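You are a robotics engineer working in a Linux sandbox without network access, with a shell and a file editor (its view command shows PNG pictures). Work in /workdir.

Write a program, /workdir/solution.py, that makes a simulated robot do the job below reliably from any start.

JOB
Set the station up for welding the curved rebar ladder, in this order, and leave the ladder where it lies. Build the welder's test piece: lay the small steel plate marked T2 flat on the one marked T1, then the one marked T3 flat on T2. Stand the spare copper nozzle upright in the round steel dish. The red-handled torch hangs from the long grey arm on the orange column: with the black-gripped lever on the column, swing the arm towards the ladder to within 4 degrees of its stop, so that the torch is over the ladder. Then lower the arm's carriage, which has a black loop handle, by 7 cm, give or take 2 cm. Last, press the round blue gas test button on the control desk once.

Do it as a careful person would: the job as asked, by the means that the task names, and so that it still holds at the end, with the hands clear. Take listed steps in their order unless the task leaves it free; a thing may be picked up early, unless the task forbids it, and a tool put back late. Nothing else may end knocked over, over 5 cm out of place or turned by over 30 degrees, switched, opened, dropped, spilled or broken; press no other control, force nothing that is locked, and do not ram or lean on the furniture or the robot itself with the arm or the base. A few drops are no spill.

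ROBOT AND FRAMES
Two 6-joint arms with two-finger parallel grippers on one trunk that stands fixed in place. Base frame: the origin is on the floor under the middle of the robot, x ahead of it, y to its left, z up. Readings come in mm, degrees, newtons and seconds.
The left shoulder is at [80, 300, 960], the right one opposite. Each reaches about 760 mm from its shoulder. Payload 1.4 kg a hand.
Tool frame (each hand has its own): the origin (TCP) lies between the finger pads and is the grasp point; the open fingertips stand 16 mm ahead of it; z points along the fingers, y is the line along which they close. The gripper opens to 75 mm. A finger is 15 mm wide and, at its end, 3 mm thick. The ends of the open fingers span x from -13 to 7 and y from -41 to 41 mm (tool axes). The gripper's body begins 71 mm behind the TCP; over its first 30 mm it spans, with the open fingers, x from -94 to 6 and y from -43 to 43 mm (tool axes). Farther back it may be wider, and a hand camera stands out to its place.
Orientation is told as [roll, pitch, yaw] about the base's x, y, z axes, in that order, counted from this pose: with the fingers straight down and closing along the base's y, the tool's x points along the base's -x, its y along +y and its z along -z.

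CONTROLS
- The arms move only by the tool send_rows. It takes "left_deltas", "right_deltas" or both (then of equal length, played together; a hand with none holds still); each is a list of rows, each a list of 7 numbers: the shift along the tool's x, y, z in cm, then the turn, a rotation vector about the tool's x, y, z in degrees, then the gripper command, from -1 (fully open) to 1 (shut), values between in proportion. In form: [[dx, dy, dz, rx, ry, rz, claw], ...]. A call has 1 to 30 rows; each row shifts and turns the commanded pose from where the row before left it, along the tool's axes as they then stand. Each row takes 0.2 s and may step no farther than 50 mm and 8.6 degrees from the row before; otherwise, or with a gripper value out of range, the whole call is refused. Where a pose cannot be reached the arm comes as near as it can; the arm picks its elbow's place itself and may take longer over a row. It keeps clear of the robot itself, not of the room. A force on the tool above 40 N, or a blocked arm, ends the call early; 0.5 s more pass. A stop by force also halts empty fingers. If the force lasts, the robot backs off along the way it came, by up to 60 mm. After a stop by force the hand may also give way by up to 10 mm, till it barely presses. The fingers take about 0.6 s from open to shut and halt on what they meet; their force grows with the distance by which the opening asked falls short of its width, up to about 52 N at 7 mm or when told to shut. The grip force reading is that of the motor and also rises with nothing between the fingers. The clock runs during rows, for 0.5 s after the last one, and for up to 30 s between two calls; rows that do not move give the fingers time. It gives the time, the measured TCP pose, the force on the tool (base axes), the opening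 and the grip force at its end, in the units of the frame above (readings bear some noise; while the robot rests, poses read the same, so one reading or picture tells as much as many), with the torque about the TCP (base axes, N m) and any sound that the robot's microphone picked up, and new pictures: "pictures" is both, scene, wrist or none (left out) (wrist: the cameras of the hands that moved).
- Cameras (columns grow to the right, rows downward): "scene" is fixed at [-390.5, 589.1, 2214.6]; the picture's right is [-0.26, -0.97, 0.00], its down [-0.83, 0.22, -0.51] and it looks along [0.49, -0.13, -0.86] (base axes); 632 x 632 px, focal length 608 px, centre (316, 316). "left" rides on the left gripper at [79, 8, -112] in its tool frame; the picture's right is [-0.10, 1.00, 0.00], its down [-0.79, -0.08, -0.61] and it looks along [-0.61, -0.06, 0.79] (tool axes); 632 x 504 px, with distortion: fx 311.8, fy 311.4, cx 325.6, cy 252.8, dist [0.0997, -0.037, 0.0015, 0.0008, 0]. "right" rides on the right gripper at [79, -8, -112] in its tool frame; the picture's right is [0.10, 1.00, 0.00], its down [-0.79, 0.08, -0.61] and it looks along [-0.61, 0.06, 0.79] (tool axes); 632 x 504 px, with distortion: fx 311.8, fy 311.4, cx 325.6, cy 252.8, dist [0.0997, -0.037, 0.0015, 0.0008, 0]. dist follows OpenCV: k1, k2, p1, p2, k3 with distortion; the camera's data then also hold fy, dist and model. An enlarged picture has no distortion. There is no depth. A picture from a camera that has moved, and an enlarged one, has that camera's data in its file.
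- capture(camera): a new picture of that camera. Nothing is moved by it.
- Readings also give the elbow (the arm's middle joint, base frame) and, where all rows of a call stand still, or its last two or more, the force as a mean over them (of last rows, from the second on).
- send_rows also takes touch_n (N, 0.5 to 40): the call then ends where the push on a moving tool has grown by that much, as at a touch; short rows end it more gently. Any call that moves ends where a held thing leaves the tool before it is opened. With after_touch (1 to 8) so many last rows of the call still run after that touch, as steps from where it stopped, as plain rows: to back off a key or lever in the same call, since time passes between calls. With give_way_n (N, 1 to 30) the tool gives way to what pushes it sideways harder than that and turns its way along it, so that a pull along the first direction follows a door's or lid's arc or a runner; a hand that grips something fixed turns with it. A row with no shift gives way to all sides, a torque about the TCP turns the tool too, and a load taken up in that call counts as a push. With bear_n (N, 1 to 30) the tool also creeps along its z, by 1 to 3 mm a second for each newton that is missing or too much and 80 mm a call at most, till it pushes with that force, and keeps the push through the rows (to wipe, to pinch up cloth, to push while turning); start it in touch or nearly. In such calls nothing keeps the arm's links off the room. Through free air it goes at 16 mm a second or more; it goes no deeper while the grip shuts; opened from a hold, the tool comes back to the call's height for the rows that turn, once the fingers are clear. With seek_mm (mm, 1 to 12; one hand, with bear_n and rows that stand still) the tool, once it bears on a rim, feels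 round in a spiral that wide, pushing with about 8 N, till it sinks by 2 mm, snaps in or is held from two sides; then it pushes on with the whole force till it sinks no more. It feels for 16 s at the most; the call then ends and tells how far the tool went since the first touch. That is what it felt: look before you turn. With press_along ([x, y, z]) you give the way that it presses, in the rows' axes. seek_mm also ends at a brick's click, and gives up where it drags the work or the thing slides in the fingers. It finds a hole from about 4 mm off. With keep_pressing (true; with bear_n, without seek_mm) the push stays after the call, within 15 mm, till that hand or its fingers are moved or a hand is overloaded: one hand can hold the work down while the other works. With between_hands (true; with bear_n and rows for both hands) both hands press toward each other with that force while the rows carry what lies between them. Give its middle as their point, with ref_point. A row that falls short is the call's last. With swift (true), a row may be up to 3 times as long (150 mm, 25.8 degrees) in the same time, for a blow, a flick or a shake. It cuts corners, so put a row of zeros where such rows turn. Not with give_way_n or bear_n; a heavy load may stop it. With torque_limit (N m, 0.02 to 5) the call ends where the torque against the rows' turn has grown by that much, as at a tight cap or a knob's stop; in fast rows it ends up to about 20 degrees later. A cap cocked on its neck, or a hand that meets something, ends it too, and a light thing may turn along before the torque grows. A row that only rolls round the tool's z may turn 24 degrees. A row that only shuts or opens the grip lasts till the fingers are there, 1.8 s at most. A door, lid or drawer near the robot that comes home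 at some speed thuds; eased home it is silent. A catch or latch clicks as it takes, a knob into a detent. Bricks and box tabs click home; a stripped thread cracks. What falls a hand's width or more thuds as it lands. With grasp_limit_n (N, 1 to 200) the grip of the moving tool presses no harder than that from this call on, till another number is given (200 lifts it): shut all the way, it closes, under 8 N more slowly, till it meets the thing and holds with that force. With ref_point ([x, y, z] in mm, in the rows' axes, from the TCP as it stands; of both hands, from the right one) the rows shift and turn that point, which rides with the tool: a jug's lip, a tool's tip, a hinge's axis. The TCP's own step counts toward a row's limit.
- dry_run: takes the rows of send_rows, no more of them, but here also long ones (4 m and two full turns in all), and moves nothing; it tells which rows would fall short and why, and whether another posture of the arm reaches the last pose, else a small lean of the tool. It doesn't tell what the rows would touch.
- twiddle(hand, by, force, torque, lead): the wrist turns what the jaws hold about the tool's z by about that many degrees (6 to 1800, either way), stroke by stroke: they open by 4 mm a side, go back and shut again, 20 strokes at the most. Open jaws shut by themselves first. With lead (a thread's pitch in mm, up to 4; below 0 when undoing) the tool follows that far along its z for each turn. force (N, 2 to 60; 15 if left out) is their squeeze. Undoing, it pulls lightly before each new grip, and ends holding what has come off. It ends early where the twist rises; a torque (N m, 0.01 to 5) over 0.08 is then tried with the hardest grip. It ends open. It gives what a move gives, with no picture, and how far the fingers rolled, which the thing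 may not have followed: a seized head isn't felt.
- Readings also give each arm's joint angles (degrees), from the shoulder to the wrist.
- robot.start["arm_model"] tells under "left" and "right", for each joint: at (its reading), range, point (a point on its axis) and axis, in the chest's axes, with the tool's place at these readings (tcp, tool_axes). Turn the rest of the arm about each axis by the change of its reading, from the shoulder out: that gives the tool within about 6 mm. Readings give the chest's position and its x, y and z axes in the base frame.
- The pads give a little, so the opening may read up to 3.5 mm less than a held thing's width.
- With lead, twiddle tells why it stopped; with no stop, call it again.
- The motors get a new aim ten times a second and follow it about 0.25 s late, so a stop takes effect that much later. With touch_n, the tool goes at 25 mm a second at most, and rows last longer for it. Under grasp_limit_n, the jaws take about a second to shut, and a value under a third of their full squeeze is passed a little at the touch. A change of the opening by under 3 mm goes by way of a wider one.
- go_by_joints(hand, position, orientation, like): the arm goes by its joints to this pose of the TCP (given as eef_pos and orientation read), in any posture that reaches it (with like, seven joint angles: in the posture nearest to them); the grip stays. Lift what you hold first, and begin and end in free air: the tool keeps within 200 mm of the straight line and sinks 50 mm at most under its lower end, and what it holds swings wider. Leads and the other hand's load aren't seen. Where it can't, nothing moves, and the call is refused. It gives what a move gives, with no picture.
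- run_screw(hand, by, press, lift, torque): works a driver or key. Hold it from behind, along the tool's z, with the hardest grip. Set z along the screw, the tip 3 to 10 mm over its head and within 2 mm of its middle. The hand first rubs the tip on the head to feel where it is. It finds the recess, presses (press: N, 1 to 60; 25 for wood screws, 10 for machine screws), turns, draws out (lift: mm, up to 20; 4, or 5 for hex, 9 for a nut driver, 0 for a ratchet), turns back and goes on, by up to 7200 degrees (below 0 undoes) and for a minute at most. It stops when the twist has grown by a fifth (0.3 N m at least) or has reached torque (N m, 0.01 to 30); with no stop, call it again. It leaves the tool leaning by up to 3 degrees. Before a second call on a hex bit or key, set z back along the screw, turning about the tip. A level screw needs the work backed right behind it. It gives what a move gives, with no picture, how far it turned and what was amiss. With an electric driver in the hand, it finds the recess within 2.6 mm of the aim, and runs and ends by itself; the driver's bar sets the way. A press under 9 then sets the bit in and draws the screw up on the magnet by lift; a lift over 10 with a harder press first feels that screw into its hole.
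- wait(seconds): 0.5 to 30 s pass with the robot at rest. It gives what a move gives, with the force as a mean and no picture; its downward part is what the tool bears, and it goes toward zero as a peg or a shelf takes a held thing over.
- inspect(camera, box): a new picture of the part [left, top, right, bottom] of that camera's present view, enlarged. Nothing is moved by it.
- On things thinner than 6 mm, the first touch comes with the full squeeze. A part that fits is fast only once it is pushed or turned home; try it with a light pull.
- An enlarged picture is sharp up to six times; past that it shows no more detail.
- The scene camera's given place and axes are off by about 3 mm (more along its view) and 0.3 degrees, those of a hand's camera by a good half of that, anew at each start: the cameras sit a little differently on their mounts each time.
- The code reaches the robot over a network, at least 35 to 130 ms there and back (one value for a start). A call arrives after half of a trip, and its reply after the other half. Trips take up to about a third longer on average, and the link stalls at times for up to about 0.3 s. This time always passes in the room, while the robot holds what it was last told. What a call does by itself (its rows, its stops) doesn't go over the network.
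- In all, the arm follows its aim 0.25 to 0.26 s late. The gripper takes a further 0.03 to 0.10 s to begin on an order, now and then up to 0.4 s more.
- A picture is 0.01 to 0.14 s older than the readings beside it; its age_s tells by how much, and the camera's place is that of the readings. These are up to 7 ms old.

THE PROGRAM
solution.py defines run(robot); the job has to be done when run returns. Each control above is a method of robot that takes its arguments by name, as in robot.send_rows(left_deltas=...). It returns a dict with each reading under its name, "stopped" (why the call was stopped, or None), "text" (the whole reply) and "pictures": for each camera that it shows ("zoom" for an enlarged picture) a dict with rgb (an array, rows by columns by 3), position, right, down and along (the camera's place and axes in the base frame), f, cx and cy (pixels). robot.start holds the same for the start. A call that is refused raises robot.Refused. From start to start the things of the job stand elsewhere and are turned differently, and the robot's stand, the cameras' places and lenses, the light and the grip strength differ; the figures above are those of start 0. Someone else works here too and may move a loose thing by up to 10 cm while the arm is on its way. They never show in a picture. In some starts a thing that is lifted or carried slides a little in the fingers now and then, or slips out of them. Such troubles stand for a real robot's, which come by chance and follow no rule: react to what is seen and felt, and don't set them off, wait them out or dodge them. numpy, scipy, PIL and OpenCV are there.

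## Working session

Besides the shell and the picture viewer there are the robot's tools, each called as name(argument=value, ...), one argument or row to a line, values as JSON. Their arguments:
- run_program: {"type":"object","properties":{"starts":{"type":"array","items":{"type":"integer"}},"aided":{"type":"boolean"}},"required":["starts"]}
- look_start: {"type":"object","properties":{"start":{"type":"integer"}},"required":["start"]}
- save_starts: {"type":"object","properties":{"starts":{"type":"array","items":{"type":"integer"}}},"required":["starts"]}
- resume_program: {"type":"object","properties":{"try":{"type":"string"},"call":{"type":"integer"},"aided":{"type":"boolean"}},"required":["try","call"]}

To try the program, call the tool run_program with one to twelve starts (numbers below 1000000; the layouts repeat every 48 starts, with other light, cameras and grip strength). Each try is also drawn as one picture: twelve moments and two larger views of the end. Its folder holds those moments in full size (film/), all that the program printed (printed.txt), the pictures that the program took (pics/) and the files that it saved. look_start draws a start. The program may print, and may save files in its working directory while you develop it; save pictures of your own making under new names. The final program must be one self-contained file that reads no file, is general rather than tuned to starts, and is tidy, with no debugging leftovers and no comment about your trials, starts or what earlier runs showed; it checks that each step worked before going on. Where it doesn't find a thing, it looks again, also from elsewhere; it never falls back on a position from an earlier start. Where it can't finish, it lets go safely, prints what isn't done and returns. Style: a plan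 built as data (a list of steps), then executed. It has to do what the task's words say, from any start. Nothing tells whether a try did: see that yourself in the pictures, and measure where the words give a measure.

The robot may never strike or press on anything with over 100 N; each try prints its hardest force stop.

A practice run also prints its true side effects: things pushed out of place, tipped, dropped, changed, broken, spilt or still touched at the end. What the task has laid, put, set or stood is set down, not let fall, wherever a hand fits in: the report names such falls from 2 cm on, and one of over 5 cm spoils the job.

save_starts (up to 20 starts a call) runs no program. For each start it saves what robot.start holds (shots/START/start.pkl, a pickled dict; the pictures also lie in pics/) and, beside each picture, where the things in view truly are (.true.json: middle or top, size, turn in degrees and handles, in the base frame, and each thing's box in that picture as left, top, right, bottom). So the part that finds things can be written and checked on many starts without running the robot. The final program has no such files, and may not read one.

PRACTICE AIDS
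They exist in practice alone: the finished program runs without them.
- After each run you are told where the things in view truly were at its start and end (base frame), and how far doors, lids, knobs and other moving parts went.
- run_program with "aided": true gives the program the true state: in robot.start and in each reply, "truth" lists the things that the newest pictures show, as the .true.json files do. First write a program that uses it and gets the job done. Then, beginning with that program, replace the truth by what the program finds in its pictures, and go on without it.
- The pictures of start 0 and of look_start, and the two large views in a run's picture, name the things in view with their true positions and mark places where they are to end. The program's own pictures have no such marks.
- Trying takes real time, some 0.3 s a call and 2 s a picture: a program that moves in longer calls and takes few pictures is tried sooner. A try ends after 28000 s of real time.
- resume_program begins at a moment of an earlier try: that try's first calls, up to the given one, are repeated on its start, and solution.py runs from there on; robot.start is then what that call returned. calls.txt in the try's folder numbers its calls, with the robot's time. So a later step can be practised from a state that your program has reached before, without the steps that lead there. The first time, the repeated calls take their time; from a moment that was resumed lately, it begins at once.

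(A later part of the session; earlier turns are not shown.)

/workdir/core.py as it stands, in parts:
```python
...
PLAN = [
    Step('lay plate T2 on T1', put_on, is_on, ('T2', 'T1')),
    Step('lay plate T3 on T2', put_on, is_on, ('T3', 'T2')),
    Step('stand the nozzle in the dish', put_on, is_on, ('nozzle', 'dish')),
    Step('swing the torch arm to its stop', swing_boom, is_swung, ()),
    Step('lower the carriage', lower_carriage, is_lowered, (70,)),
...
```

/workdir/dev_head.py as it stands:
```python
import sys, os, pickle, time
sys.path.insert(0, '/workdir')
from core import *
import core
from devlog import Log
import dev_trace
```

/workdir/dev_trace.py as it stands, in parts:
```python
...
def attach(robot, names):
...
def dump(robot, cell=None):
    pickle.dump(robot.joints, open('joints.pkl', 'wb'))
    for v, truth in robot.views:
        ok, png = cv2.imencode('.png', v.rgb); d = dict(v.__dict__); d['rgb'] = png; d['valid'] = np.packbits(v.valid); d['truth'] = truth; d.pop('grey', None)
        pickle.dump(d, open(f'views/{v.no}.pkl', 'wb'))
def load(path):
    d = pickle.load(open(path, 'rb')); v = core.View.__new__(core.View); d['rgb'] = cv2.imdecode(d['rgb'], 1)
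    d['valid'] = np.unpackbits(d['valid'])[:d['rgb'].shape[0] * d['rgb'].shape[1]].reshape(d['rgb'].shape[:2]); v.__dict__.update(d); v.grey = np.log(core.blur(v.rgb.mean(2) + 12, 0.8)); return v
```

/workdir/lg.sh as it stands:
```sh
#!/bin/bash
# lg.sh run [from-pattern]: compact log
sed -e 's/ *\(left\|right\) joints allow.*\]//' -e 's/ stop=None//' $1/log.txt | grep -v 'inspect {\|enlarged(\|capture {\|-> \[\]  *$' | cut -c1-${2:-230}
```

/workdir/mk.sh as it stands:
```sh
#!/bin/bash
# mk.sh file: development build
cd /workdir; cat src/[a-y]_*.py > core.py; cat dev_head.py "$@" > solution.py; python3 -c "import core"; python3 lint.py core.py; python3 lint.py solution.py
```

```bash
cd /workdir && for f in e6 e7 e8 e9; do echo "== $f"; head -30 $f.py; done; cat t39.py
```

```text
== e6
def run(robot):
    def notes(r): return [l[:200] for l in r['text'].split(chr(10)) if not l.startswith(('left_','right_','chest','time')) and 'joints allow' not in l]
    for side in ('right', 'left'):
        arm = Arm(robot, side)
        print(side, 'fk vs read', to_vector(inverse(arm.links(arm.joints)[-1]) @ arm.read_pose).round(2))
        def probe(tag):
            for base in ((-10, 60, 0, 40, 90, 0), (20, 75, 0, 40, 70, 30)):
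              out = []
              for bend in (14, 12, 10, 8, 6, 4.3, 3, 2, 1):
                q = np.array(base, float); q[2] = STRAIGHT_ELBOW + bend
                poses = np.r_[[arm.command], arm.links(line(arm.led, q, 21)[1:])[-1]]
                steps = np.array([to_vector(s) for s in inverse(poses[:-1]) @ poses[1:]])
                r = robot.dry_run(**{side + '_deltas': np.c_[steps[:, :3] / 10, steps[:, 3:], np.full(20, -1)].tolist()})
                out.append((bend, 'short' in r['text']))
                if 'short' in r['text']: last = r['text'][:200]
              print(tag, out, r['text'][:200])
        probe('raw')
        r = robot.go_by_joints(hand=side, position=list(robot.start[side + '_eef_pos']), orientation=list(robot.start[side + '_orientation']), like=list(robot.start[side + '_joint angles']))
        print(r[side + '_eef_pos'], robot.start[side + '_eef_pos'], notes(r))
        probe('synced')
== e7
import traceback, pickle
from scipy.optimize import lsq_linear
C = core
def dls(arm, damping):
    W = np.array([1, 1, 1, 3, 3, 3])
    def where(q): return arm.links(q)[-1]
    here = where(arm.joints)
    J = np.array([C.to_vector(C.inverse(here) @ p) for p in where(arm.joints + 0.1 * np.eye(6))]).T * 10 * W[:, None]
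    e = C.to_vector(C.inverse(arm.true_pose()) @ arm.aimed_pose()) * W
    return lsq_linear(np.r_[J, damping * np.eye(6)], np.r_[e, np.zeros(6)], (C.JOINT_LOW - arm.led, C.JOINT_HIGH - arm.led)).x
def settle(arm, within, variant, trace):
    for attempt in range(8):
        off = C.to_vector(C.inverse(arm.aimed_pose()) @ arm.true_pose())
        trace.append((C.length(off[:3]), (arm.true_pose() - arm.aimed_pose())[2, 3]))
        if (C.length(off[:3]) < within and C.length(off[3:]) < within) or attempt == 7: break
        damping, gain, lead, decay = variant
        miss = arm.aim - arm.joints if damping == 0 else dls(arm, damping)
        arm.trim = (arm.trim + gain * miss) / max(abs(arm.trim + gain * miss).max() / 6, 1)
        arm.lead = np.clip(arm.lead + lead * decay ** attempt * miss, -C.FRICTION, C.FRICTION)
        arm.send([arm.aim], 25)
def run(robot):
    arm = core.Arm(robot, 'left')
    np.set_printoptions(linewidth=200,suppress=True,precision=2)
    rng = np.random.default_rng(1); poses = []
    while len(poses) < 14:
        r = (rng.uniform(420, 560) if len(poses) % 3 == 0 else rng.uniform(590, 650)); lean = np.interp(r, (420, 560, 640), (20, 44, 54))
        az = rng.uniform(-35, 0)
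        pose = C.shift(60, 300, 985) @ C.turn('z', az) @ C.shift(r) @ C.tool_pose(rng.uniform(-12, 12), lean)
        if arm.slack(arm.joints_for(C.shift(z=26) @ pose)) > 1: poses.append(pose)
    print([round(arm.joints_for(p)[2]) for p in poses])
== e8
import traceback
C = core
def run(robot):
    robot = dev_trace.attach(robot, dev_trace.NAMES)
    np.set_printoptions(linewidth=200,suppress=True,precision=1)
    try:
        cell = C.Cell(robot); cell.find_station(); cell.survey()
        for name, lean, roll, press in (('T2', 50, 0, 25), ('T2', 50, 0, 50), ('T2', 60, 90, 50), ('T1', 45, 0, 25), ('T1', 45, 0, 50), ('T1', 50, 90, 50)):
            arm = cell.find(name, cell.arms[0]); pose = cell.places[name]
            inward = (C.place_of(arm.base) - C.place_of(pose)) * (1, 1, 0); r = C.length(inward); inward /= r
            top = C.place_of(pose) + (0, 0, 10) + 5 * inward
            tool = C.shift(*top) @ C.turn('z', np.degrees(np.arctan2(-inward[1], -inward[0]))) @ C.turn('y', 180 - lean) @ C.turn('z', roll) @ C.inverse(C.SHUT_TIP)
            tool = C.shift(z=top[2] - C.apply(tool, np.r_[C.finger_points(-1, 0), C.finger_points(1, 0)])[..., 2].min()) @ tool
            print(name, lean, roll, press, 'r', r.round(), 'slack', arm.slack(arm.joints_for(C.shift(z=25) @ tool)).round(), 'clear', cell.surroundings(arm, without=[name]).clearance(arm.joints_for(tool)[None], 0, ['table']))
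            if arm.slack(arm.joints_for(C.shift(z=25) @ tool)) < 0: continue
            arm.set_opening(0); cell.go(arm, arm.joints_for(C.shift(z=25) @ tool)); arm.glide(C.shift(z=8) @ tool); arm.settle(2)
            for way in [(0, 0, -press)] + [inward * d - (0, 0, press) for d in (10, 20, 30, 40)]:
                arm.glide(C.shift(*way) @ tool, pace=6); off = C.place_of(arm.true_pose()) - C.place_of(tool)
                print('   in %.1f z %.1f' % (off @ inward, off[2]), arm.force)
            arm.relax(); arm.glide(C.shift(z=35) @ arm.true_pose()); arm.set_opening(75)
            cell.find(name, arm); print('   moved', C.place_of(cell.places[name]) - C.place_of(pose), C.wrap(C.yaw_of(cell.places[name]) - C.yaw_of(pose), 180).round())
    except Exception: print(traceback.format_exc())
== e9
def run(robot):
    import cv2, numpy as np
    v = core.View(robot.start['pictures']['scene']) if 'scene' in robot.start.get('pictures', {}) else core.View(robot.capture(camera='scene')['pictures']['scene'])
    p = v.project([(252, 683, 1254)])[0]
    box = [int(p[0] - 90), int(min(p[1] - 90, 632 - 180)), int(p[0] + 90), int(min(p[1] + 90, 632))]
    r = robot.inspect(camera='scene', box=box)
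    cv2.imwrite('z1.png', r['pictures']['zoom']['rgb'][..., ::-1])
    r = robot.wait(seconds=1); print(r['text'][:1500])
    for k in range(3):
        r = robot.send_rows(left_deltas=[[0, 0, -1.0, 0, 0, 0, -1]])
        print(r['left_eef_pos'], r['left_joint angles'], r['left_contact_force'], [l for l in r['text'].split('\n') if 'leant' in l])
    r = robot.inspect(camera='scene', box=box)
    cv2.imwrite('z2.png', r['pictures']['zoom']['rgb'][..., ::-1])
import re,sys,glob,numpy as np
for run in sorted(glob.glob('runs/02[3-9]*')+glob.glob('runs/03*')):
    try: t=open(run+'/log.txt').read()
    except: continue
    i=t.find('\nlower_carriage')
    if i<0: continue
    t=t[i:]; g=re.search(r'\} grip_bar -> (<.*?>)',t)
    if not g: continue
    t2=t[g.end():t.find('see_boom',g.end())]
    lag=[float(m) for m in re.findall(r'pace=6\) -> None off\[\S+,\S+,(\S+)\]',t2)]
    F=np.array([[float(x) for x in m] for m in re.findall(r'F=\[(\S+), (\S+), (\S+)\]',t2)])
    pos=re.search(r'pos=(\[.*?\])',t2)[1]
    print(run[5:],g[1],pos,'lag',max(lag),'F',F[np.argmax(np.linalg.norm(F,axis=1))],len(lag))
ws=[]
for run in sorted(glob.glob('runs/02[3-9]*')+glob.glob('runs/03*')):
    try: t=open(run+'/log.txt').read()
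    except: continue
    for m in re.finditer(r' pick\( (\w+) Move\(\d+ \w+ open=(\S+)[^\n]*\{\n(.*?)(\} pick|RAISED)',t,re.S):
        w=re.search(r'w=(\S+) g=[45]\d\.',m[3])
        if w: ws.append((m[1][0],float(m[2])>70,float(w[1])))
for k in set(w[:2] for w in ws): print(k,sorted(w[2] for w in ws if w[:2]==k))
```

View /workdir/runs/035_start39/film.png

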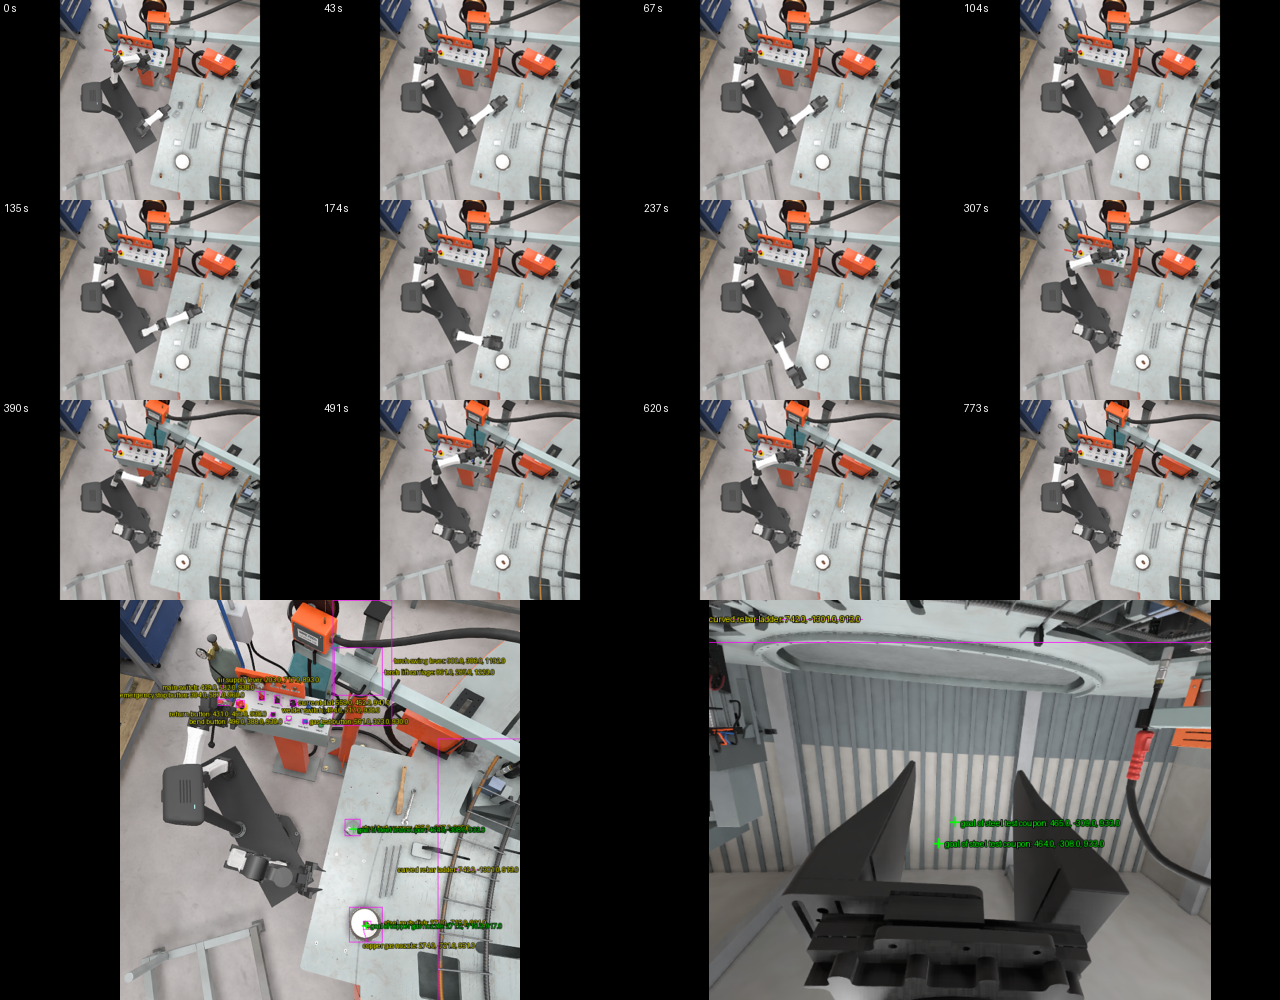

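```bash
cd /workdir && cat > e10.py <<'EOF'
import traceback
def run(robot):
    core.PLAN[:] = core.PLAN[3:]
    core.ATTEMPTS = 4
    robot = dev_trace.attach(robot, dev_trace.NAMES)
    try:
        core.run(robot)
    except Exception as e:
        robot.say(traceback.format_exc()); print('CRASH', repr(e), traceback.extract_tb(e.__traceback__)[-1][1:3])
    finally:
        dev_trace.dump(robot)
EOF
./mk.sh e10.py; python3 t39.py | grep lag | cut -c1-150
```

```text
023_start1 <25.0 4.0 -0.0 y-180 t90.0> [437.7, 680.4, 1264.0] lag 94.3 F [11.2 10.1 13.2] 13
023_start10 <25.0 4.0 -0.0 y-180 t90.0> [424.4, 678.7, 1271.3] lag 90.3 F [ 4.   6.9 15.1] 13
023_start11 <1.0 3.9 -0.0 y-15 t90.0> [702.7, 112.9, 1261.3] lag 79.3 F [22.7 -5.7 12.9] 12
023_start12 <25.0 4.0 -0.0 y-180 t90.0> [242.4, 764.5, 1266.8] lag 105.4 F [ 5.3 19.3 14. ] 14
023_start18 <25.0 4.0 -0.0 y-180 t90.0> [445.7, 671.9, 1256.9] lag 92.5 F [ 8.7  8.6 12.5] 13
023_start8 <25.0 4.0 -0.0 y-180 t90.0> [434.4, 663.8, 1263.7] lag 87.5 F [ 9.4  9.  12.1] 12
027_start18 <25.0 4.0 -0.0 y-180 t90.0> [449.3, 671.4, 1257.1] lag 88.9 F [10.8  9.3 15.2] 12
027_start27 <25.0 4.0 -0.0 y-180 t90.0> [449.7, 674.0, 1253.0] lag 90.7 F [ 7.4  9.9 13.7] 12
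027_start28 <25.0 4.0 -0.0 y-180 t90.0> [259.4, 672.9, 1253.0] lag 83.1 F [ 4.8 18.8 15. ] 12
029_start13 <1.0 3.9 -0.0 y-15 t90.0> [699.2, 107.2, 1259.3] lag 77.9 F [22.  -5.9 13.8] 12
029_start14 <25.0 4.0 -0.0 y-180 t90.0> [430.0, 666.1, 1271.4] lag 91.2 F [ 1.4  5.2 15.8] 13
029_start2 <25.0 4.0 -0.0 y-180 t90.0> [262.5, 776.8, 1244.9] lag 92.2 F [ 9.2 24.1 14.2] 13
029_start27 <25.0 4.0 -0.0 y-180 t90.0> [450.6, 673.6, 1253.0] lag 88.7 F [ 6.3  7.9 13.6] 12
029_start4 <25.0 4.0 -0.0 y-180 t90.0> [390.5, 716.5, 1261.4] lag 101.3 F [ 8.  10.7 13.6] 14
029_start5 <1.0 3.9 -0.0 y-15 t90.0> [683.4, 115.5, 1282.7] lag 67.9 F [23.1 -4.1 14. ] 11
030_start15 <-25.0 4.0 -0.0 y0 t90.0> [691.0, 129.9, 1255.2] lag 90.9 F [19.4 -4.1 13.4] 13
030_start16 <0.0 4.0 -0.0 y0 t90.0> [694.9, 182.0, 1271.4] lag 86.0 F [21.4 -4.  12.3] 13
030_start17 <25.0 4.0 -0.0 y-180 t90.0> [249.3, 771.3, 1258.6] lag 97.1 F [ 5.2 19.4 14.5] 13
030_start19 <-24.0 3.9 -0.0 y-15 t90.0> [695.5, 131.0, 1251.1] lag 51.4 F [29.3 -7.5 12.7] 5
030_start20 <25.0 4.0 -0.0 y-180 t90.0> [398.1, 716.9, 1259.2] lag 94.0 F [ 9.1 11.9 12.7] 13
030_start21 <25.0 4.0 -0.0 y0 t90.0> [242.8, 762.7, 1259.5] lag 104.7 F [ 8.5 18.6 14.6] 13
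031_start19 <-24.0 3.9 -0.0 y-15 t90.0> [695.6, 127.2, 1251.4] lag 67.0 F [30.4 -7.8 13.2] 11
031_start22 <25.0 4.0 -0.0 y-180 t90.0> [397.2, 717.6, 1253.4] lag 104.4 F [ 8.3 13.4 15. ] 14
031_start23 <25.0 4.0 -0.0 y0 t90.0> [603.2, 619.6, 1241.4] lag 79.2 F [16.9 10.7 12.7] 12
031_start24 <25.0 4.0 -0.0 y-180 t90.0> [397.3, 725.3, 1260.2] lag 98.7 F [ 8.4 13.2 14. ] 13
031_start25 <0.0 4.0 -0.0 y0 t90.0> [715.7, 188.5, 1248.6] lag 76.2 F [23.2 -2.9 12. ] 12
031_start26 <25.0 4.0 -0.0 y-180 t90.0> [229.1, 763.7, 1280.7] lag 89.7 F [ 6.5 21.5 15.4] 12
032_start28 <25.0 4.0 -0.0 y-180 t90.0> [259.9, 672.4, 1253.0] lag 86.3 F [ 5.  16.6 14.9] 12
032_start29 <25.0 4.0 -0.0 y-180 t90.0> [253.9, 769.4, 1248.8] lag 94.3 F [ 6.9 20.5 15.4] 13
032_start30 <25.0 4.0 -0.0 y-180 t90.0> [222.1, 760.6, 1285.1] lag 101.4 F [ 5.4 22.7 16. ] 13
032_start31 <1.0 3.9 -0.0 y-15 t90.0> [701.5, 111.0, 1257.4] lag 67.0 F [27.4 -7.4 12.5] 11
032_start32 <25.0 4.0 -0.0 y-180 t90.0> [435.0, 669.1, 1271.5] lag 86.3 F [11.7  9.8 11.4] 13
032_start33 <25.0 4.0 -0.0 y-180 t90.0> [431.6, 669.9, 1264.4] lag 91.9 F [ 5.9  7.8 15.1] 13
032_start34 <25.0 4.0 -0.0 y-180 t90.0> [406.8, 659.7, 1288.0] lag 76.2 F [ 9.4 13.7 15.6] 12
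032_start35 <25.0 4.0 -0.0 y-180 t90.0> [442.3, 665.0, 1260.6] lag 90.1 F [ 9.4  7.1 12.5] 12
034_start102 <25.0 4.0 -0.0 y-180 t90.0> [256.8, 763.3, 1243.6] lag 96.9 F [ 6.4 20.6 14.8] 13
034_start103 <25.0 4.0 -0.0 y-180 t90.0> [412.6, 724.3, 1249.2] lag 95.4 F [ 5.5 10.5 16. ] 13
```

run_program(
  starts=[39],
  aided=true,
)

```text
start 39: the program ran to its end; ended at 318 s after 151 calls; force stops 1, the hardest at 40 N; side effects: none; picture: runs/036_start39/film.png
truly, at the start (base frame, mm): steel test coupon middle [556.0, -256.0, 905.0], turned 52.0 degrees; steel test coupon middle [465.0, -309.0, 905.0], turned -163.0 degrees; steel test coupon middle [326.0, -554.0, 905.0], turned -37.0 degrees; copper gas nozzle middle [38.0, -711.0, 936.0], turned 117.0 degrees; steel parts dish middle [271.0, -718.0, 921.0], turned -93.0 degrees; torch swing lever middle [902.0, 303.0, 1192.0], turned to 25.0 degrees (shut 0.0, open 32.0); torch lift carriage middle [875.0, 268.0, 1257.0], slid to 90.0 (shut -8.0, open 100.0); gas test button middle [561.0, 323.0, 930.0], slid to -0.0 (shut 0.0, open 5.0); curved rebar ladder middle [742.0, -1301.0, 913.0], turned 135.0 degrees; bend button middle [496.0, 388.0, 930.0], slid to -0.0 (shut 0.0, open 5.0); current dial middle [559.0, 452.0, 941.0], turned to 0.0 degrees (shut 0.0, open 240.0); weld button middle [626.0, 258.0, 930.0], slid to -0.0 (shut 0.0, open 5.0); welder switch middle [494.0, 517.0, 938.0], turned to 0.0 degrees (shut 0.0, open 76.0); clamp valve knob middle [624.0, 387.0, 938.0], turned to 0.0 degrees (shut 0.0, open 76.0); main switch middle [429.0, 582.0, 938.0], turned to 0.0 degrees (shut 0.0, open 76.0); pusher valve knob middle [689.0, 322.0, 938.0], turned to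 0.0 degrees (shut 0.0, open 76.0)
truly, at the end (base frame, mm): steel test coupon middle [556.0, -256.0, 905.0], turned 52.0 degrees; steel test coupon middle [465.0, -309.0, 905.0], turned -163.0 degrees; steel test coupon middle [326.0, -554.0, 905.0], turned -37.0 degrees; copper gas nozzle middle [38.0, -711.0, 936.0], turned 117.0 degrees; steel parts dish middle [271.0, -718.0, 921.0], turned -93.0 degrees; torch swing lever middle [900.0, 306.0, 1192.0], turned to 0.0 degrees (shut 0.0, open 32.0); torch lift carriage middle [861.0, 285.0, 1185.0], slid to 18.1 (shut -8.0, open 100.0); gas test button middle [561.0, 323.0, 930.0], slid to -0.0 (shut 0.0, open 5.0); curved rebar ladder middle [742.0, -1301.0, 913.0], turned 135.0 degrees; emergency stop button middle [304.0, 587.0, 960.0], slid to 0.0 (shut 0.0, open 7.0); return button middle [431.0, 453.0, 930.0], slid to -0.0 (shut 0.0, open 5.0); main switch middle [429.0, 582.0, 938.0], turned to 0.0 degrees (shut 0.0, open 76.0); ammeter needle middle [440.0, 619.0, 988.0], turned to -0.0 degrees (shut 0.0, open 270.0); air gauge needle middle [383.0, 675.0, 988.0], turned to -0.0 degrees (shut 0.0, open 270.0); bend button middle [496.0, 388.0, 930.0], slid to -0.0 (shut 0.0, open 5.0); welder switch middle [494.0, 517.0, 938.0], turned to 0.0 degrees (shut 0.0, open 76.0)
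truly, parts that move: torch swing lever turns from 0 (shut) to 32 (open) degrees: 25 at the start, -0 to 25 on the way, 0 at the end; torch lift carriage slides from -8 (shut) to 100 (open) mm: 90 at the start, 18.1 to 90 on the way, 18.1 at the end; gas test button slides from 0 (shut) to 5 (open) mm: -0 at the start, -0 to 5 on the way, -0 at the end; bend button slides from 0 (shut) to 5 (open) mm: -0 at the start, -0 to -0 on the way, -0 at the end; current dial turns from 0 (shut) to 240 (open) degrees: 0 at the start, 0 to 0 on the way, 0 at the end; weld button slides from 0 (shut) to 5 (open) mm: -0 at the start, -0 to -0 on the way, -0 at the end; welder switch turns from 0 (shut) to 76 (open) degrees: 0 at the start, 0 to 0 on the way, 0 at the end; clamp valve knob turns from 0 (shut) to 76 (open) degrees: 0 at the start, 0 to 0 on the way, 0 at the end
lower the carriage: the left arm was stopped: stopped in row 3 (left hand): the force on the tool passed its limit at 40 N (the readings are from after the stop); the commanded pose is now the measured one
```

```bash
cd /workdir && ./lg.sh runs/036_start39 150 | awk '/^lower_carriage/{f=1} f' | grep "^#.*rows\|glide\|grip_bar" | sed 's/glide(left //' | head -90; python3 - <<'EOF'
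import pickle, numpy as np
np.set_printoptions(precision=1, suppress=True, linewidth=200)
J=pickle.load(open('runs/036_start39/joints.pkl','rb'))
for j in J:
    if j[8]==6*1.3+8 and j[0]>60: print(j[0],'led',j[2],'joints',j[4],'d',j[2]-j[4])
EOF
```

```text
 grip_bar( left handle handle_frame [[0 1250.56] [0 1223.06] [0 1195.56] [0 1168.06] [0 1140.56]] 9.00 ) {
#72 t=148.9 left rows=30 pos=[667.5, 167.8, 1218.4] F=[-0.7, -0.9, -1.8] w=75.0 g=0.0
#73 t=152.3 left rows=14 pos=[686.1, 225.7, 1238.2] F=[-1.8, -0.1, -2.7] w=75.0 g=0.1
#74 t=153.2 left rows=1 pos=[684.9, 225.1, 1240.8] F=[-4.0, 1.4, -4.3] w=75.0 g=0.1
#75 t=154.8 left rows=5 pos=[733.4, 237.6, 1252.1] F=[-10.6, 0.9, -4.0] w=75.0 g=0.1
  <732.7 254.5 1250.6 y-77 t90.0> ) -> None off[-3.4,-1.1,7.8] 
#76 t=155.7 left rows=1 pos=[736.2, 238.4, 1243.7] F=[4.2, -1.4, 3.1] w=75.0 g=0.0
#77 t=157.1 left rows=2 pos=[737.4, 238.9, 1247.1] F=[-5.5, 0.8, 0.3] w=16.1 g=54.2
#78 t=157.9 left rows=1 pos=[737.7, 239.0, 1246.9] F=[-13.6, 1.8, -3.9] w=16.0 g=53.9
 } grip_bar -> <-24.0 3.9 -0.0 y-15 t90.0>  
#79 t=159.3 left rows=4 pos=[736.5, 238.5, 1247.3] F=[15.1, -1.9, 6.6] w=16.1 g=53.9
 <732.7 254.5 1235.6 y-77 t90.0> pace=6) -> None off[-1.1,-0.1,18.0] 
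#80 t=160.5 left rows=3 pos=[736.1, 237.3, 1246.6] F=[22.7, -1.2, 9.9] w=16.2 g=54.4
 <732.7 254.5 1220.6 y-77 t90.0> pace=6) -> None off[-2.2,-1.2,32.3] 
#81 t=161.9 left rows=3 pos=[737.0, 235.8, 1244.1] F=[-0.3, 1.2, -1.5] w=16.1 g=53.8 stop=stopped in row 3 (left hand): the force on the tool passed i
 <732.7 254.5 1205.6 y-77 t90.0> pace=6) RAISED Trouble('the left arm was stopped: stopped in row 3 (left hand): the force on the tool pass
#83 t=163.5 left rows=1 pos=[737.1, 237.0, 1244.0] F=[-1.2, -0.4, 0.9] w=16.1 g=54.4 | stops so far: 1, the hardest at 40 N
#84 t=164.7 left rows=2 pos=[737.0, 236.9, 1244.5] F=[-1.5, 0.4, -0.6] w=59.7 g=0.1 | stops so far: 1, the hardest at 40 N
#85 t=166.5 left rows=6 pos=[685.5, 227.2, 1230.4] F=[6.7, -0.1, 1.5] w=59.7 g=0.0 | stops so far: 1, the hardest at 40 N
 <730.8 252.9 1250.7 y-78 t80.3> <677.6 242.5 1241.4 y-78 t80.3> ) -> None off[1.7,0.2,-3.9] 
#86 t=168.1 left rows=2 pos=[686.0, 227.2, 1229.8] F=[-0.6, 0.0, -0.6] w=75.0 g=0.0 | stops so far: 1, the hardest at 40 N
#87 t=174.9 left rows=30 pos=[653.6, 216.7, 1155.5] F=[-4.0, 1.1, -3.1] w=75.0 g=0.0 | stops so far: 1, the hardest at 40 N
#88 t=181.5 left rows=30 pos=[596.7, 225.1, 1152.9] F=[2.2, -0.7, 0.9] w=75.0 g=0.0 | stops so far: 1, the hardest at 40 N
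#89 t=184.6 left rows=12 pos=[576.2, 216.0, 1157.8] F=[3.4, -2.4, 1.9] w=75.0 g=0.0 | stops so far: 1, the hardest at 40 N
#91 t=186.6 left rows=4 pos=[531.7, 223.6, 1204.0] F=[-2.2, 2.8, -3.8] w=75.0 g=0.1 | stops so far: 1, the hardest at 40 N
#93 t=193.9 left rows=30 pos=[563.1, 236.9, 1209.2] F=[5.3, -1.5, 4.2] w=75.0 g=0.0 | stops so far: 1, the hardest at 40 N
#94 t=196.2 left rows=8 pos=[563.8, 236.9, 1218.3] F=[4.0, -1.5, 2.6] w=75.0 g=0.0 | stops so far: 1, the hardest at 40 N
#96 t=203.3 left rows=30 pos=[542.4, 87.1, 1188.5] F=[-5.1, 7.1, -2.8] w=75.0 g=0.2 | stops so far: 1, the hardest at 40 N
 grip_bar( left handle handle_frame [[0 1247.68] [0 1220.90] [0 1194.12] [0 1167.34] [0 1140.56]] 9.00 ) {
#98 t=210.5 left rows=30 pos=[666.6, 169.1, 1219.4] F=[-1.3, -0.4, -2.5] w=75.0 g=0.0 | stops so far: 1, the hardest at 40 N
#99 t=213.8 left rows=14 pos=[685.5, 226.0, 1235.4] F=[2.4, -0.4, -0.8] w=75.0 g=0.0 | stops so far: 1, the hardest at 40 N
#100 t=214.7 left rows=1 pos=[684.7, 226.3, 1238.2] F=[-1.6, 0.2, -4.0] w=75.0 g=0.1 | stops so far: 1, the hardest at 40 N
#101 t=216.3 left rows=5 pos=[733.6, 239.6, 1247.7] F=[-10.9, 1.1, -4.9] w=75.0 g=0.0 | stops so far: 1, the hardest at 40 N
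  <732.7 254.5 1247.7 y-77 t90.0> ) -> None off[-3.4,0.7,6.7] 
#102 t=217.1 left rows=1 pos=[735.2, 239.2, 1245.9] F=[-4.7, -0.1, -1.1] w=75.0 g=0.0 | stops so far: 1, the hardest at 40 N
#103 t=217.9 left rows=1 pos=[736.4, 239.0, 1239.9] F=[3.5, -0.4, 3.0] w=75.0 g=0.0 | stops so far: 1, the hardest at 40 N
#104 t=219.2 left rows=2 pos=[737.1, 238.9, 1244.1] F=[1.7, -0.3, 1.0] w=15.7 g=53.8 | stops so far: 1, the hardest at 40 N
#105 t=220.0 left rows=1 pos=[737.6, 238.9, 1244.0] F=[-9.1, 0.2, -3.6] w=15.7 g=54.4 | stops so far: 1, the hardest at 40 N
 } grip_bar -> <-24.0 3.9 -0.0 y-15 t90.0>  
#106 t=221.4 left rows=4 pos=[737.2, 237.4, 1243.7] F=[8.2, -1.6, 4.2] w=15.7 g=54.2 | stops so far: 1, the hardest at 40 N
 <732.7 254.5 1232.7 y-77 t90.0> pace=6) -> None off[-0.6,-1.4,17.7] 
#107 t=222.7 left rows=3 pos=[736.7, 236.2, 1243.3] F=[18.1, -1.2, 7.5] w=15.8 g=54.0 | stops so far: 1, the hardest at 40 N
 <732.7 254.5 1217.7 y-77 t90.0> pace=6) -> None off[-1.7,-2.6,32.3] 
#108 t=223.8 left rows=3 pos=[736.4, 236.1, 1241.5] F=[25.9, -1.7, 12.9] w=16.4 g=54.0 | stops so far: 1, the hardest at 40 N
 <732.7 254.5 1202.7 y-77 t90.0> pace=6) -> None off[-2.5,-2.6,45.5] 
#109 t=225.1 left rows=3 pos=[736.6, 235.8, 1231.2] F=[27.5, -2.9, 12.3] w=16.5 g=53.3 | stops so far: 1, the hardest at 40 N
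 <732.7 254.5 1187.7 y-77 t90.0> pace=6) -> None off[-2.6,-2.8,50.1] 
#110 t=226.3 left rows=3 pos=[736.3, 235.7, 1220.1] F=[27.7, -1.9, 11.7] w=16.5 g=54.1 | stops so far: 1, the hardest at 40 N
 <732.7 254.5 1172.7 y-77 t90.0> pace=6) -> None off[-3.2,-2.9,54.0] 
#111 t=227.4 left rows=3 pos=[736.4, 235.5, 1210.7] F=[27.9, -2.8, 12.1] w=16.5 g=53.7 | stops so far: 1, the hardest at 40 N
 <732.7 254.5 1157.7 y-77 t90.0> pace=6) -> None off[-3.3,-3.0,59.6] 
#112 t=228.7 left rows=3 pos=[736.1, 235.5, 1198.1] F=[27.3, -2.6, 12.8] w=16.5 g=53.8 | stops so far: 1, the hardest at 40 N
 <732.7 254.5 1142.7 y-77 t90.0> pace=6) -> None off[-3.8,-3.0,62.0] 
#113 t=229.6 left rows=2 pos=[736.1, 235.5, 1192.3] F=[28.7, -2.8, 13.2] w=16.5 g=53.8 | stops so far: 1, the hardest at 40 N
 <732.7 254.5 1134.7 y-77 t90.0> pace=6) -> None off[-3.9,-3.0,64.2] 
#114 t=230.6 left rows=2 pos=[736.1, 235.5, 1185.2] F=[27.3, -2.0, 12.4] w=16.5 g=53.9 | stops so far: 1, the hardest at 40 N
 <732.7 254.5 1126.7 y-77 t90.0> pace=6) -> None off[-4.0,-2.9,65.1] 
#115 t=231.6 left rows=2 pos=[736.1, 235.4, 1179.2] F=[29.8, -2.3, 13.3] w=16.5 g=54.2 | stops so far: 1, the hardest at 40 N
 <732.7 254.5 1118.7 y-77 t90.0> pace=6) -> None off[-4.1,-3.0,67.1] 
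#116 t=232.6 left rows=2 pos=[736.1, 235.1, 1173.7] F=[27.2, -2.2, 14.9] w=16.5 g=54.5 | stops so far: 1, the hardest at 40 N
 <732.7 254.5 1110.7 y-77 t90.0> pace=6) -> None off[-4.2,-3.3,69.6] 
#117 t=234.8 left rows=8 pos=[736.3, 235.9, 1176.5] F=[13.1, -1.1, 2.7] w=15.9 g=53.8 | stops so far: 1, the hardest at 40 N
#118 t=236.7 left rows=2 pos=[736.5, 235.9, 1176.9] F=[0.9, 0.2, 0.6] w=74.7 g=0.1 | stops so far: 1, the hardest at 40 N
#119 t=238.2 left rows=5 pos=[686.4, 225.9, 1157.8] F=[9.1, -0.7, -1.4] w=74.7 g=0.1 | stops so far: 1, the hardest at 40 N
 <675.9 241.6 1172.6 y-78 t78.6> ) -> None off[2.8,0.0,-7.4] 
#120 t=245.0 left rows=30 pos=[669.4, 212.2, 1108.4] F=[1.9, -0.2, -1.6] w=74.7 g=0.1 | stops so far: 1, the hardest at 40 N
#121 t=251.7 left rows=30 pos=[604.2, 223.1, 1137.3] F=[-6.1, 1.4, -6.2] w=74.7 g=0.0 | stops so far: 1, the hardest at 40 N
#122 t=254.7 left rows=12 pos=[573.8, 216.1, 1162.9] F=[6.7, -1.6, 6.2] w=74.7 g=0.1 | stops so far: 1, the hardest at 40 N
#124 t=256.7 left rows=4 pos=[533.7, 222.8, 1195.9] F=[-0.3, 1.1, -1.3] w=74.7 g=0.0 | stops so far: 1, the hardest at 40 N
#126 t=263.9 left rows=30 pos=[565.1, 237.5, 1205.3] F=[0.9, -1.7, 0.3] w=74.7 g=0.1 | stops so far: 1, the hardest at 40 N
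#127 t=266.1 left rows=8 pos=[565.0, 235.1, 1215.3] F=[1.6, -0.3, -0.1] w=74.7 g=0.1 | stops so far: 1, the hardest at 40 N
#129 t=273.2 left rows=30 pos=[545.4, 86.7, 1187.5] F=[0.9, -0.2, 1.0] w=74.7 g=0.1 | stops so far: 1, the hardest at 40 N
#131 t=280.4 left rows=30 pos=[610.4, 247.6, 1047.5] F=[4.8, -1.5, 0.3] w=74.7 g=0.0 | stops so far: 1, the hardest at 40 N
#132 t=284.2 left rows=16 pos=[523.0, 314.2, 1005.8] F=[3.7, -0.4, -0.2] w=74.7 g=0.0 | stops so far: 1, the hardest at 40 N
#134 t=289.4 left rows=19 pos=[499.0, 264.1, 1054.7] F=[4.4, -1.0, 3.6] w=74.7 g=0.2 | stops so far: 1, the hardest at 40 N
#136 t=291.9 left rows=2 pos=[498.2, 265.0, 1054.7] F=[-0.9, 1.4, -0.5] w=0.3 g=41.2 | stops so far: 1, the hardest at 40 N
#137 t=296.5 left rows=20 pos=[551.6, 319.9, 985.8] F=[-2.0, -1.4, 0.9] w=0.3 g=41.3 | stops so far: 1, the hardest at 40 N
#138 t=297.7 left rows=3 pos=[552.2, 319.9, 955.1] F=[1.2, -1.1, 0.7] w=0.3 g=42.0 | stops so far: 1, the hardest at 40 N
 <556.8 335.7 964.4 y-176 t150.0> ) -> None off[-2.0,-0.1,-7.2] 
#139 t=298.5 left rows=1 pos=[553.6, 318.4, 959.2] F=[-1.2, 0.6, -2.6] w=0.3 g=41.3 | stops so far: 1, the hardest at 40 N
#140 t=299.3 left rows=1 pos=[554.8, 320.0, 962.2] F=[-0.9, -0.1, -1.9] w=0.3 g=42.2 | stops so far: 1, the hardest at 40 N
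#141 t=300.7 left rows=4 pos=[554.3, 320.5, 955.0] F=[6.0, -0.6, 2.3] w=0.3 g=41.4 | stops so far: 1, the hardest at 40 N
 <556.8 335.7 955.4 y-176 t150.0> pace=3) -> None off[0.0,0.5,1.9] 
#142 t=301.7 left rows=2 pos=[554.2, 320.8, 952.7] F=[5.2, 0.1, 2.1] w=0.3 g=42.0 | stops so far: 1, the hardest at 40 N
 <556.8 335.7 952.4 y-176 t150.0> pace=3) -> None off[-0.1,0.8,2.6] 
#143 t=302.7 left rows=2 pos=[554.7, 320.8, 951.0] F=[3.2, 0.2, 1.6] w=0.3 g=41.9 | stops so far: 1, the hardest at 40 N
 <556.8 335.7 949.4 y-176 t150.0> pace=3) -> None off[0.5,0.8,3.9] 
#144 t=303.7 left rows=2 pos=[555.4, 320.3, 948.5] F=[9.4, -0.5, 2.6] w=0.3 g=41.9 | stops so far: 1, the hardest at 40 N
 <556.8 335.7 946.4 y-176 t150.0> pace=3) -> None off[1.1,0.3,4.4] 
#145 t=304.7 left rows=2 pos=[555.3, 320.6, 948.1] F=[6.1, -0.6, 2.3] w=0.3 g=41.8 | stops so far: 1, the hardest at 40 N
79 led [  6.7  41.4  44.2   5.9 111.3  88.6] joints [  6.6  41.6  43.4   2.6 110.5  87.3] d [ 0.1 -0.2  0.8  3.3  0.8  1.3]
80 led [  6.7  39.9  50.5   1.2 111.3  88.6] joints [  6.5  40.2  48.9  -4.7 109.5  85.8] d [ 0.2 -0.3  1.6  5.9  1.8  2.8]
82 led [  6.4  39.8  52.6 -11.  108.8  83.5] joints [  6.4  39.8  52.6 -11.1 108.7  83.4] d [0.  0.  0.  0.1 0.1 0.1]
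106 led [  6.8  41.1  45.6   5.  111.3  88.6] joints [  6.7  41.5  44.1   2.1 110.5  87.4] d [ 0.1 -0.4  1.5  2.9  0.8  1.2]
107 led [  6.8  39.7  51.5   0.5 111.4  88.6] joints [  6.6  40.1  49.6  -5.2 109.5  85.8] d [ 0.2 -0.4  1.9  5.7  1.9  2.8]
108 led [  6.8  38.8  56.5  -3.6 111.4  88.6] joints [  6.5  39.6  53.1 -10.6 109.3  84.9] d [ 0.3 -0.8  3.4  7.   2.1  3.7]
109 led [  6.9  38.3  60.7  -7.4 111.4  88.6] joints [  6.6  39.   57.3 -14.9 109.2  84.7] d [ 0.3 -0.7  3.4  7.5  2.2  3.9]
110 led [  6.9  38.2  64.5 -10.9 111.4  88.6] joints [  6.6  38.6  60.9 -18.7 109.2  84.5] d [ 0.3 -0.4  3.6  7.8  2.2  4.1]
111 led [  6.9  38.5  67.7 -14.2 111.4  88.6] joints [  6.6  38.6  63.5 -21.6 109.2  84.3] d [ 0.3 -0.1  4.2  7.4  2.2  4.3]
112 led [  6.9  39.4  70.6 -17.5 111.4  88.6] joints [  6.6  38.5  66.6 -24.9 109.2  84.2] d [0.3 0.9 4.  7.4 2.2 4.4]
113 led [  6.9  39.6  72.1 -19.1 111.4  88.6] joints [  6.6  38.5  67.8 -26.  109.2  84.2] d [0.3 1.1 4.3 6.9 2.2 4.4]
114 led [  6.9  39.9  73.4 -20.8 111.4  88.6] joints [  6.6  38.6  69.2 -27.4 109.2  84.1] d [0.3 1.3 4.2 6.6 2.2 4.5]
115 led [  6.9  40.3  74.7 -22.4 111.4  88.6] joints [  6.6  38.7  70.4 -28.8 109.2  84.1] d [0.3 1.6 4.3 6.4 2.2 4.5]
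116 led [  6.9  40.7  75.8 -23.9 111.4  88.6] joints [  6.6  38.9  71.4 -30.1 109.2  84.1] d [0.3 1.8 4.4 6.2 2.2 4.5]
```

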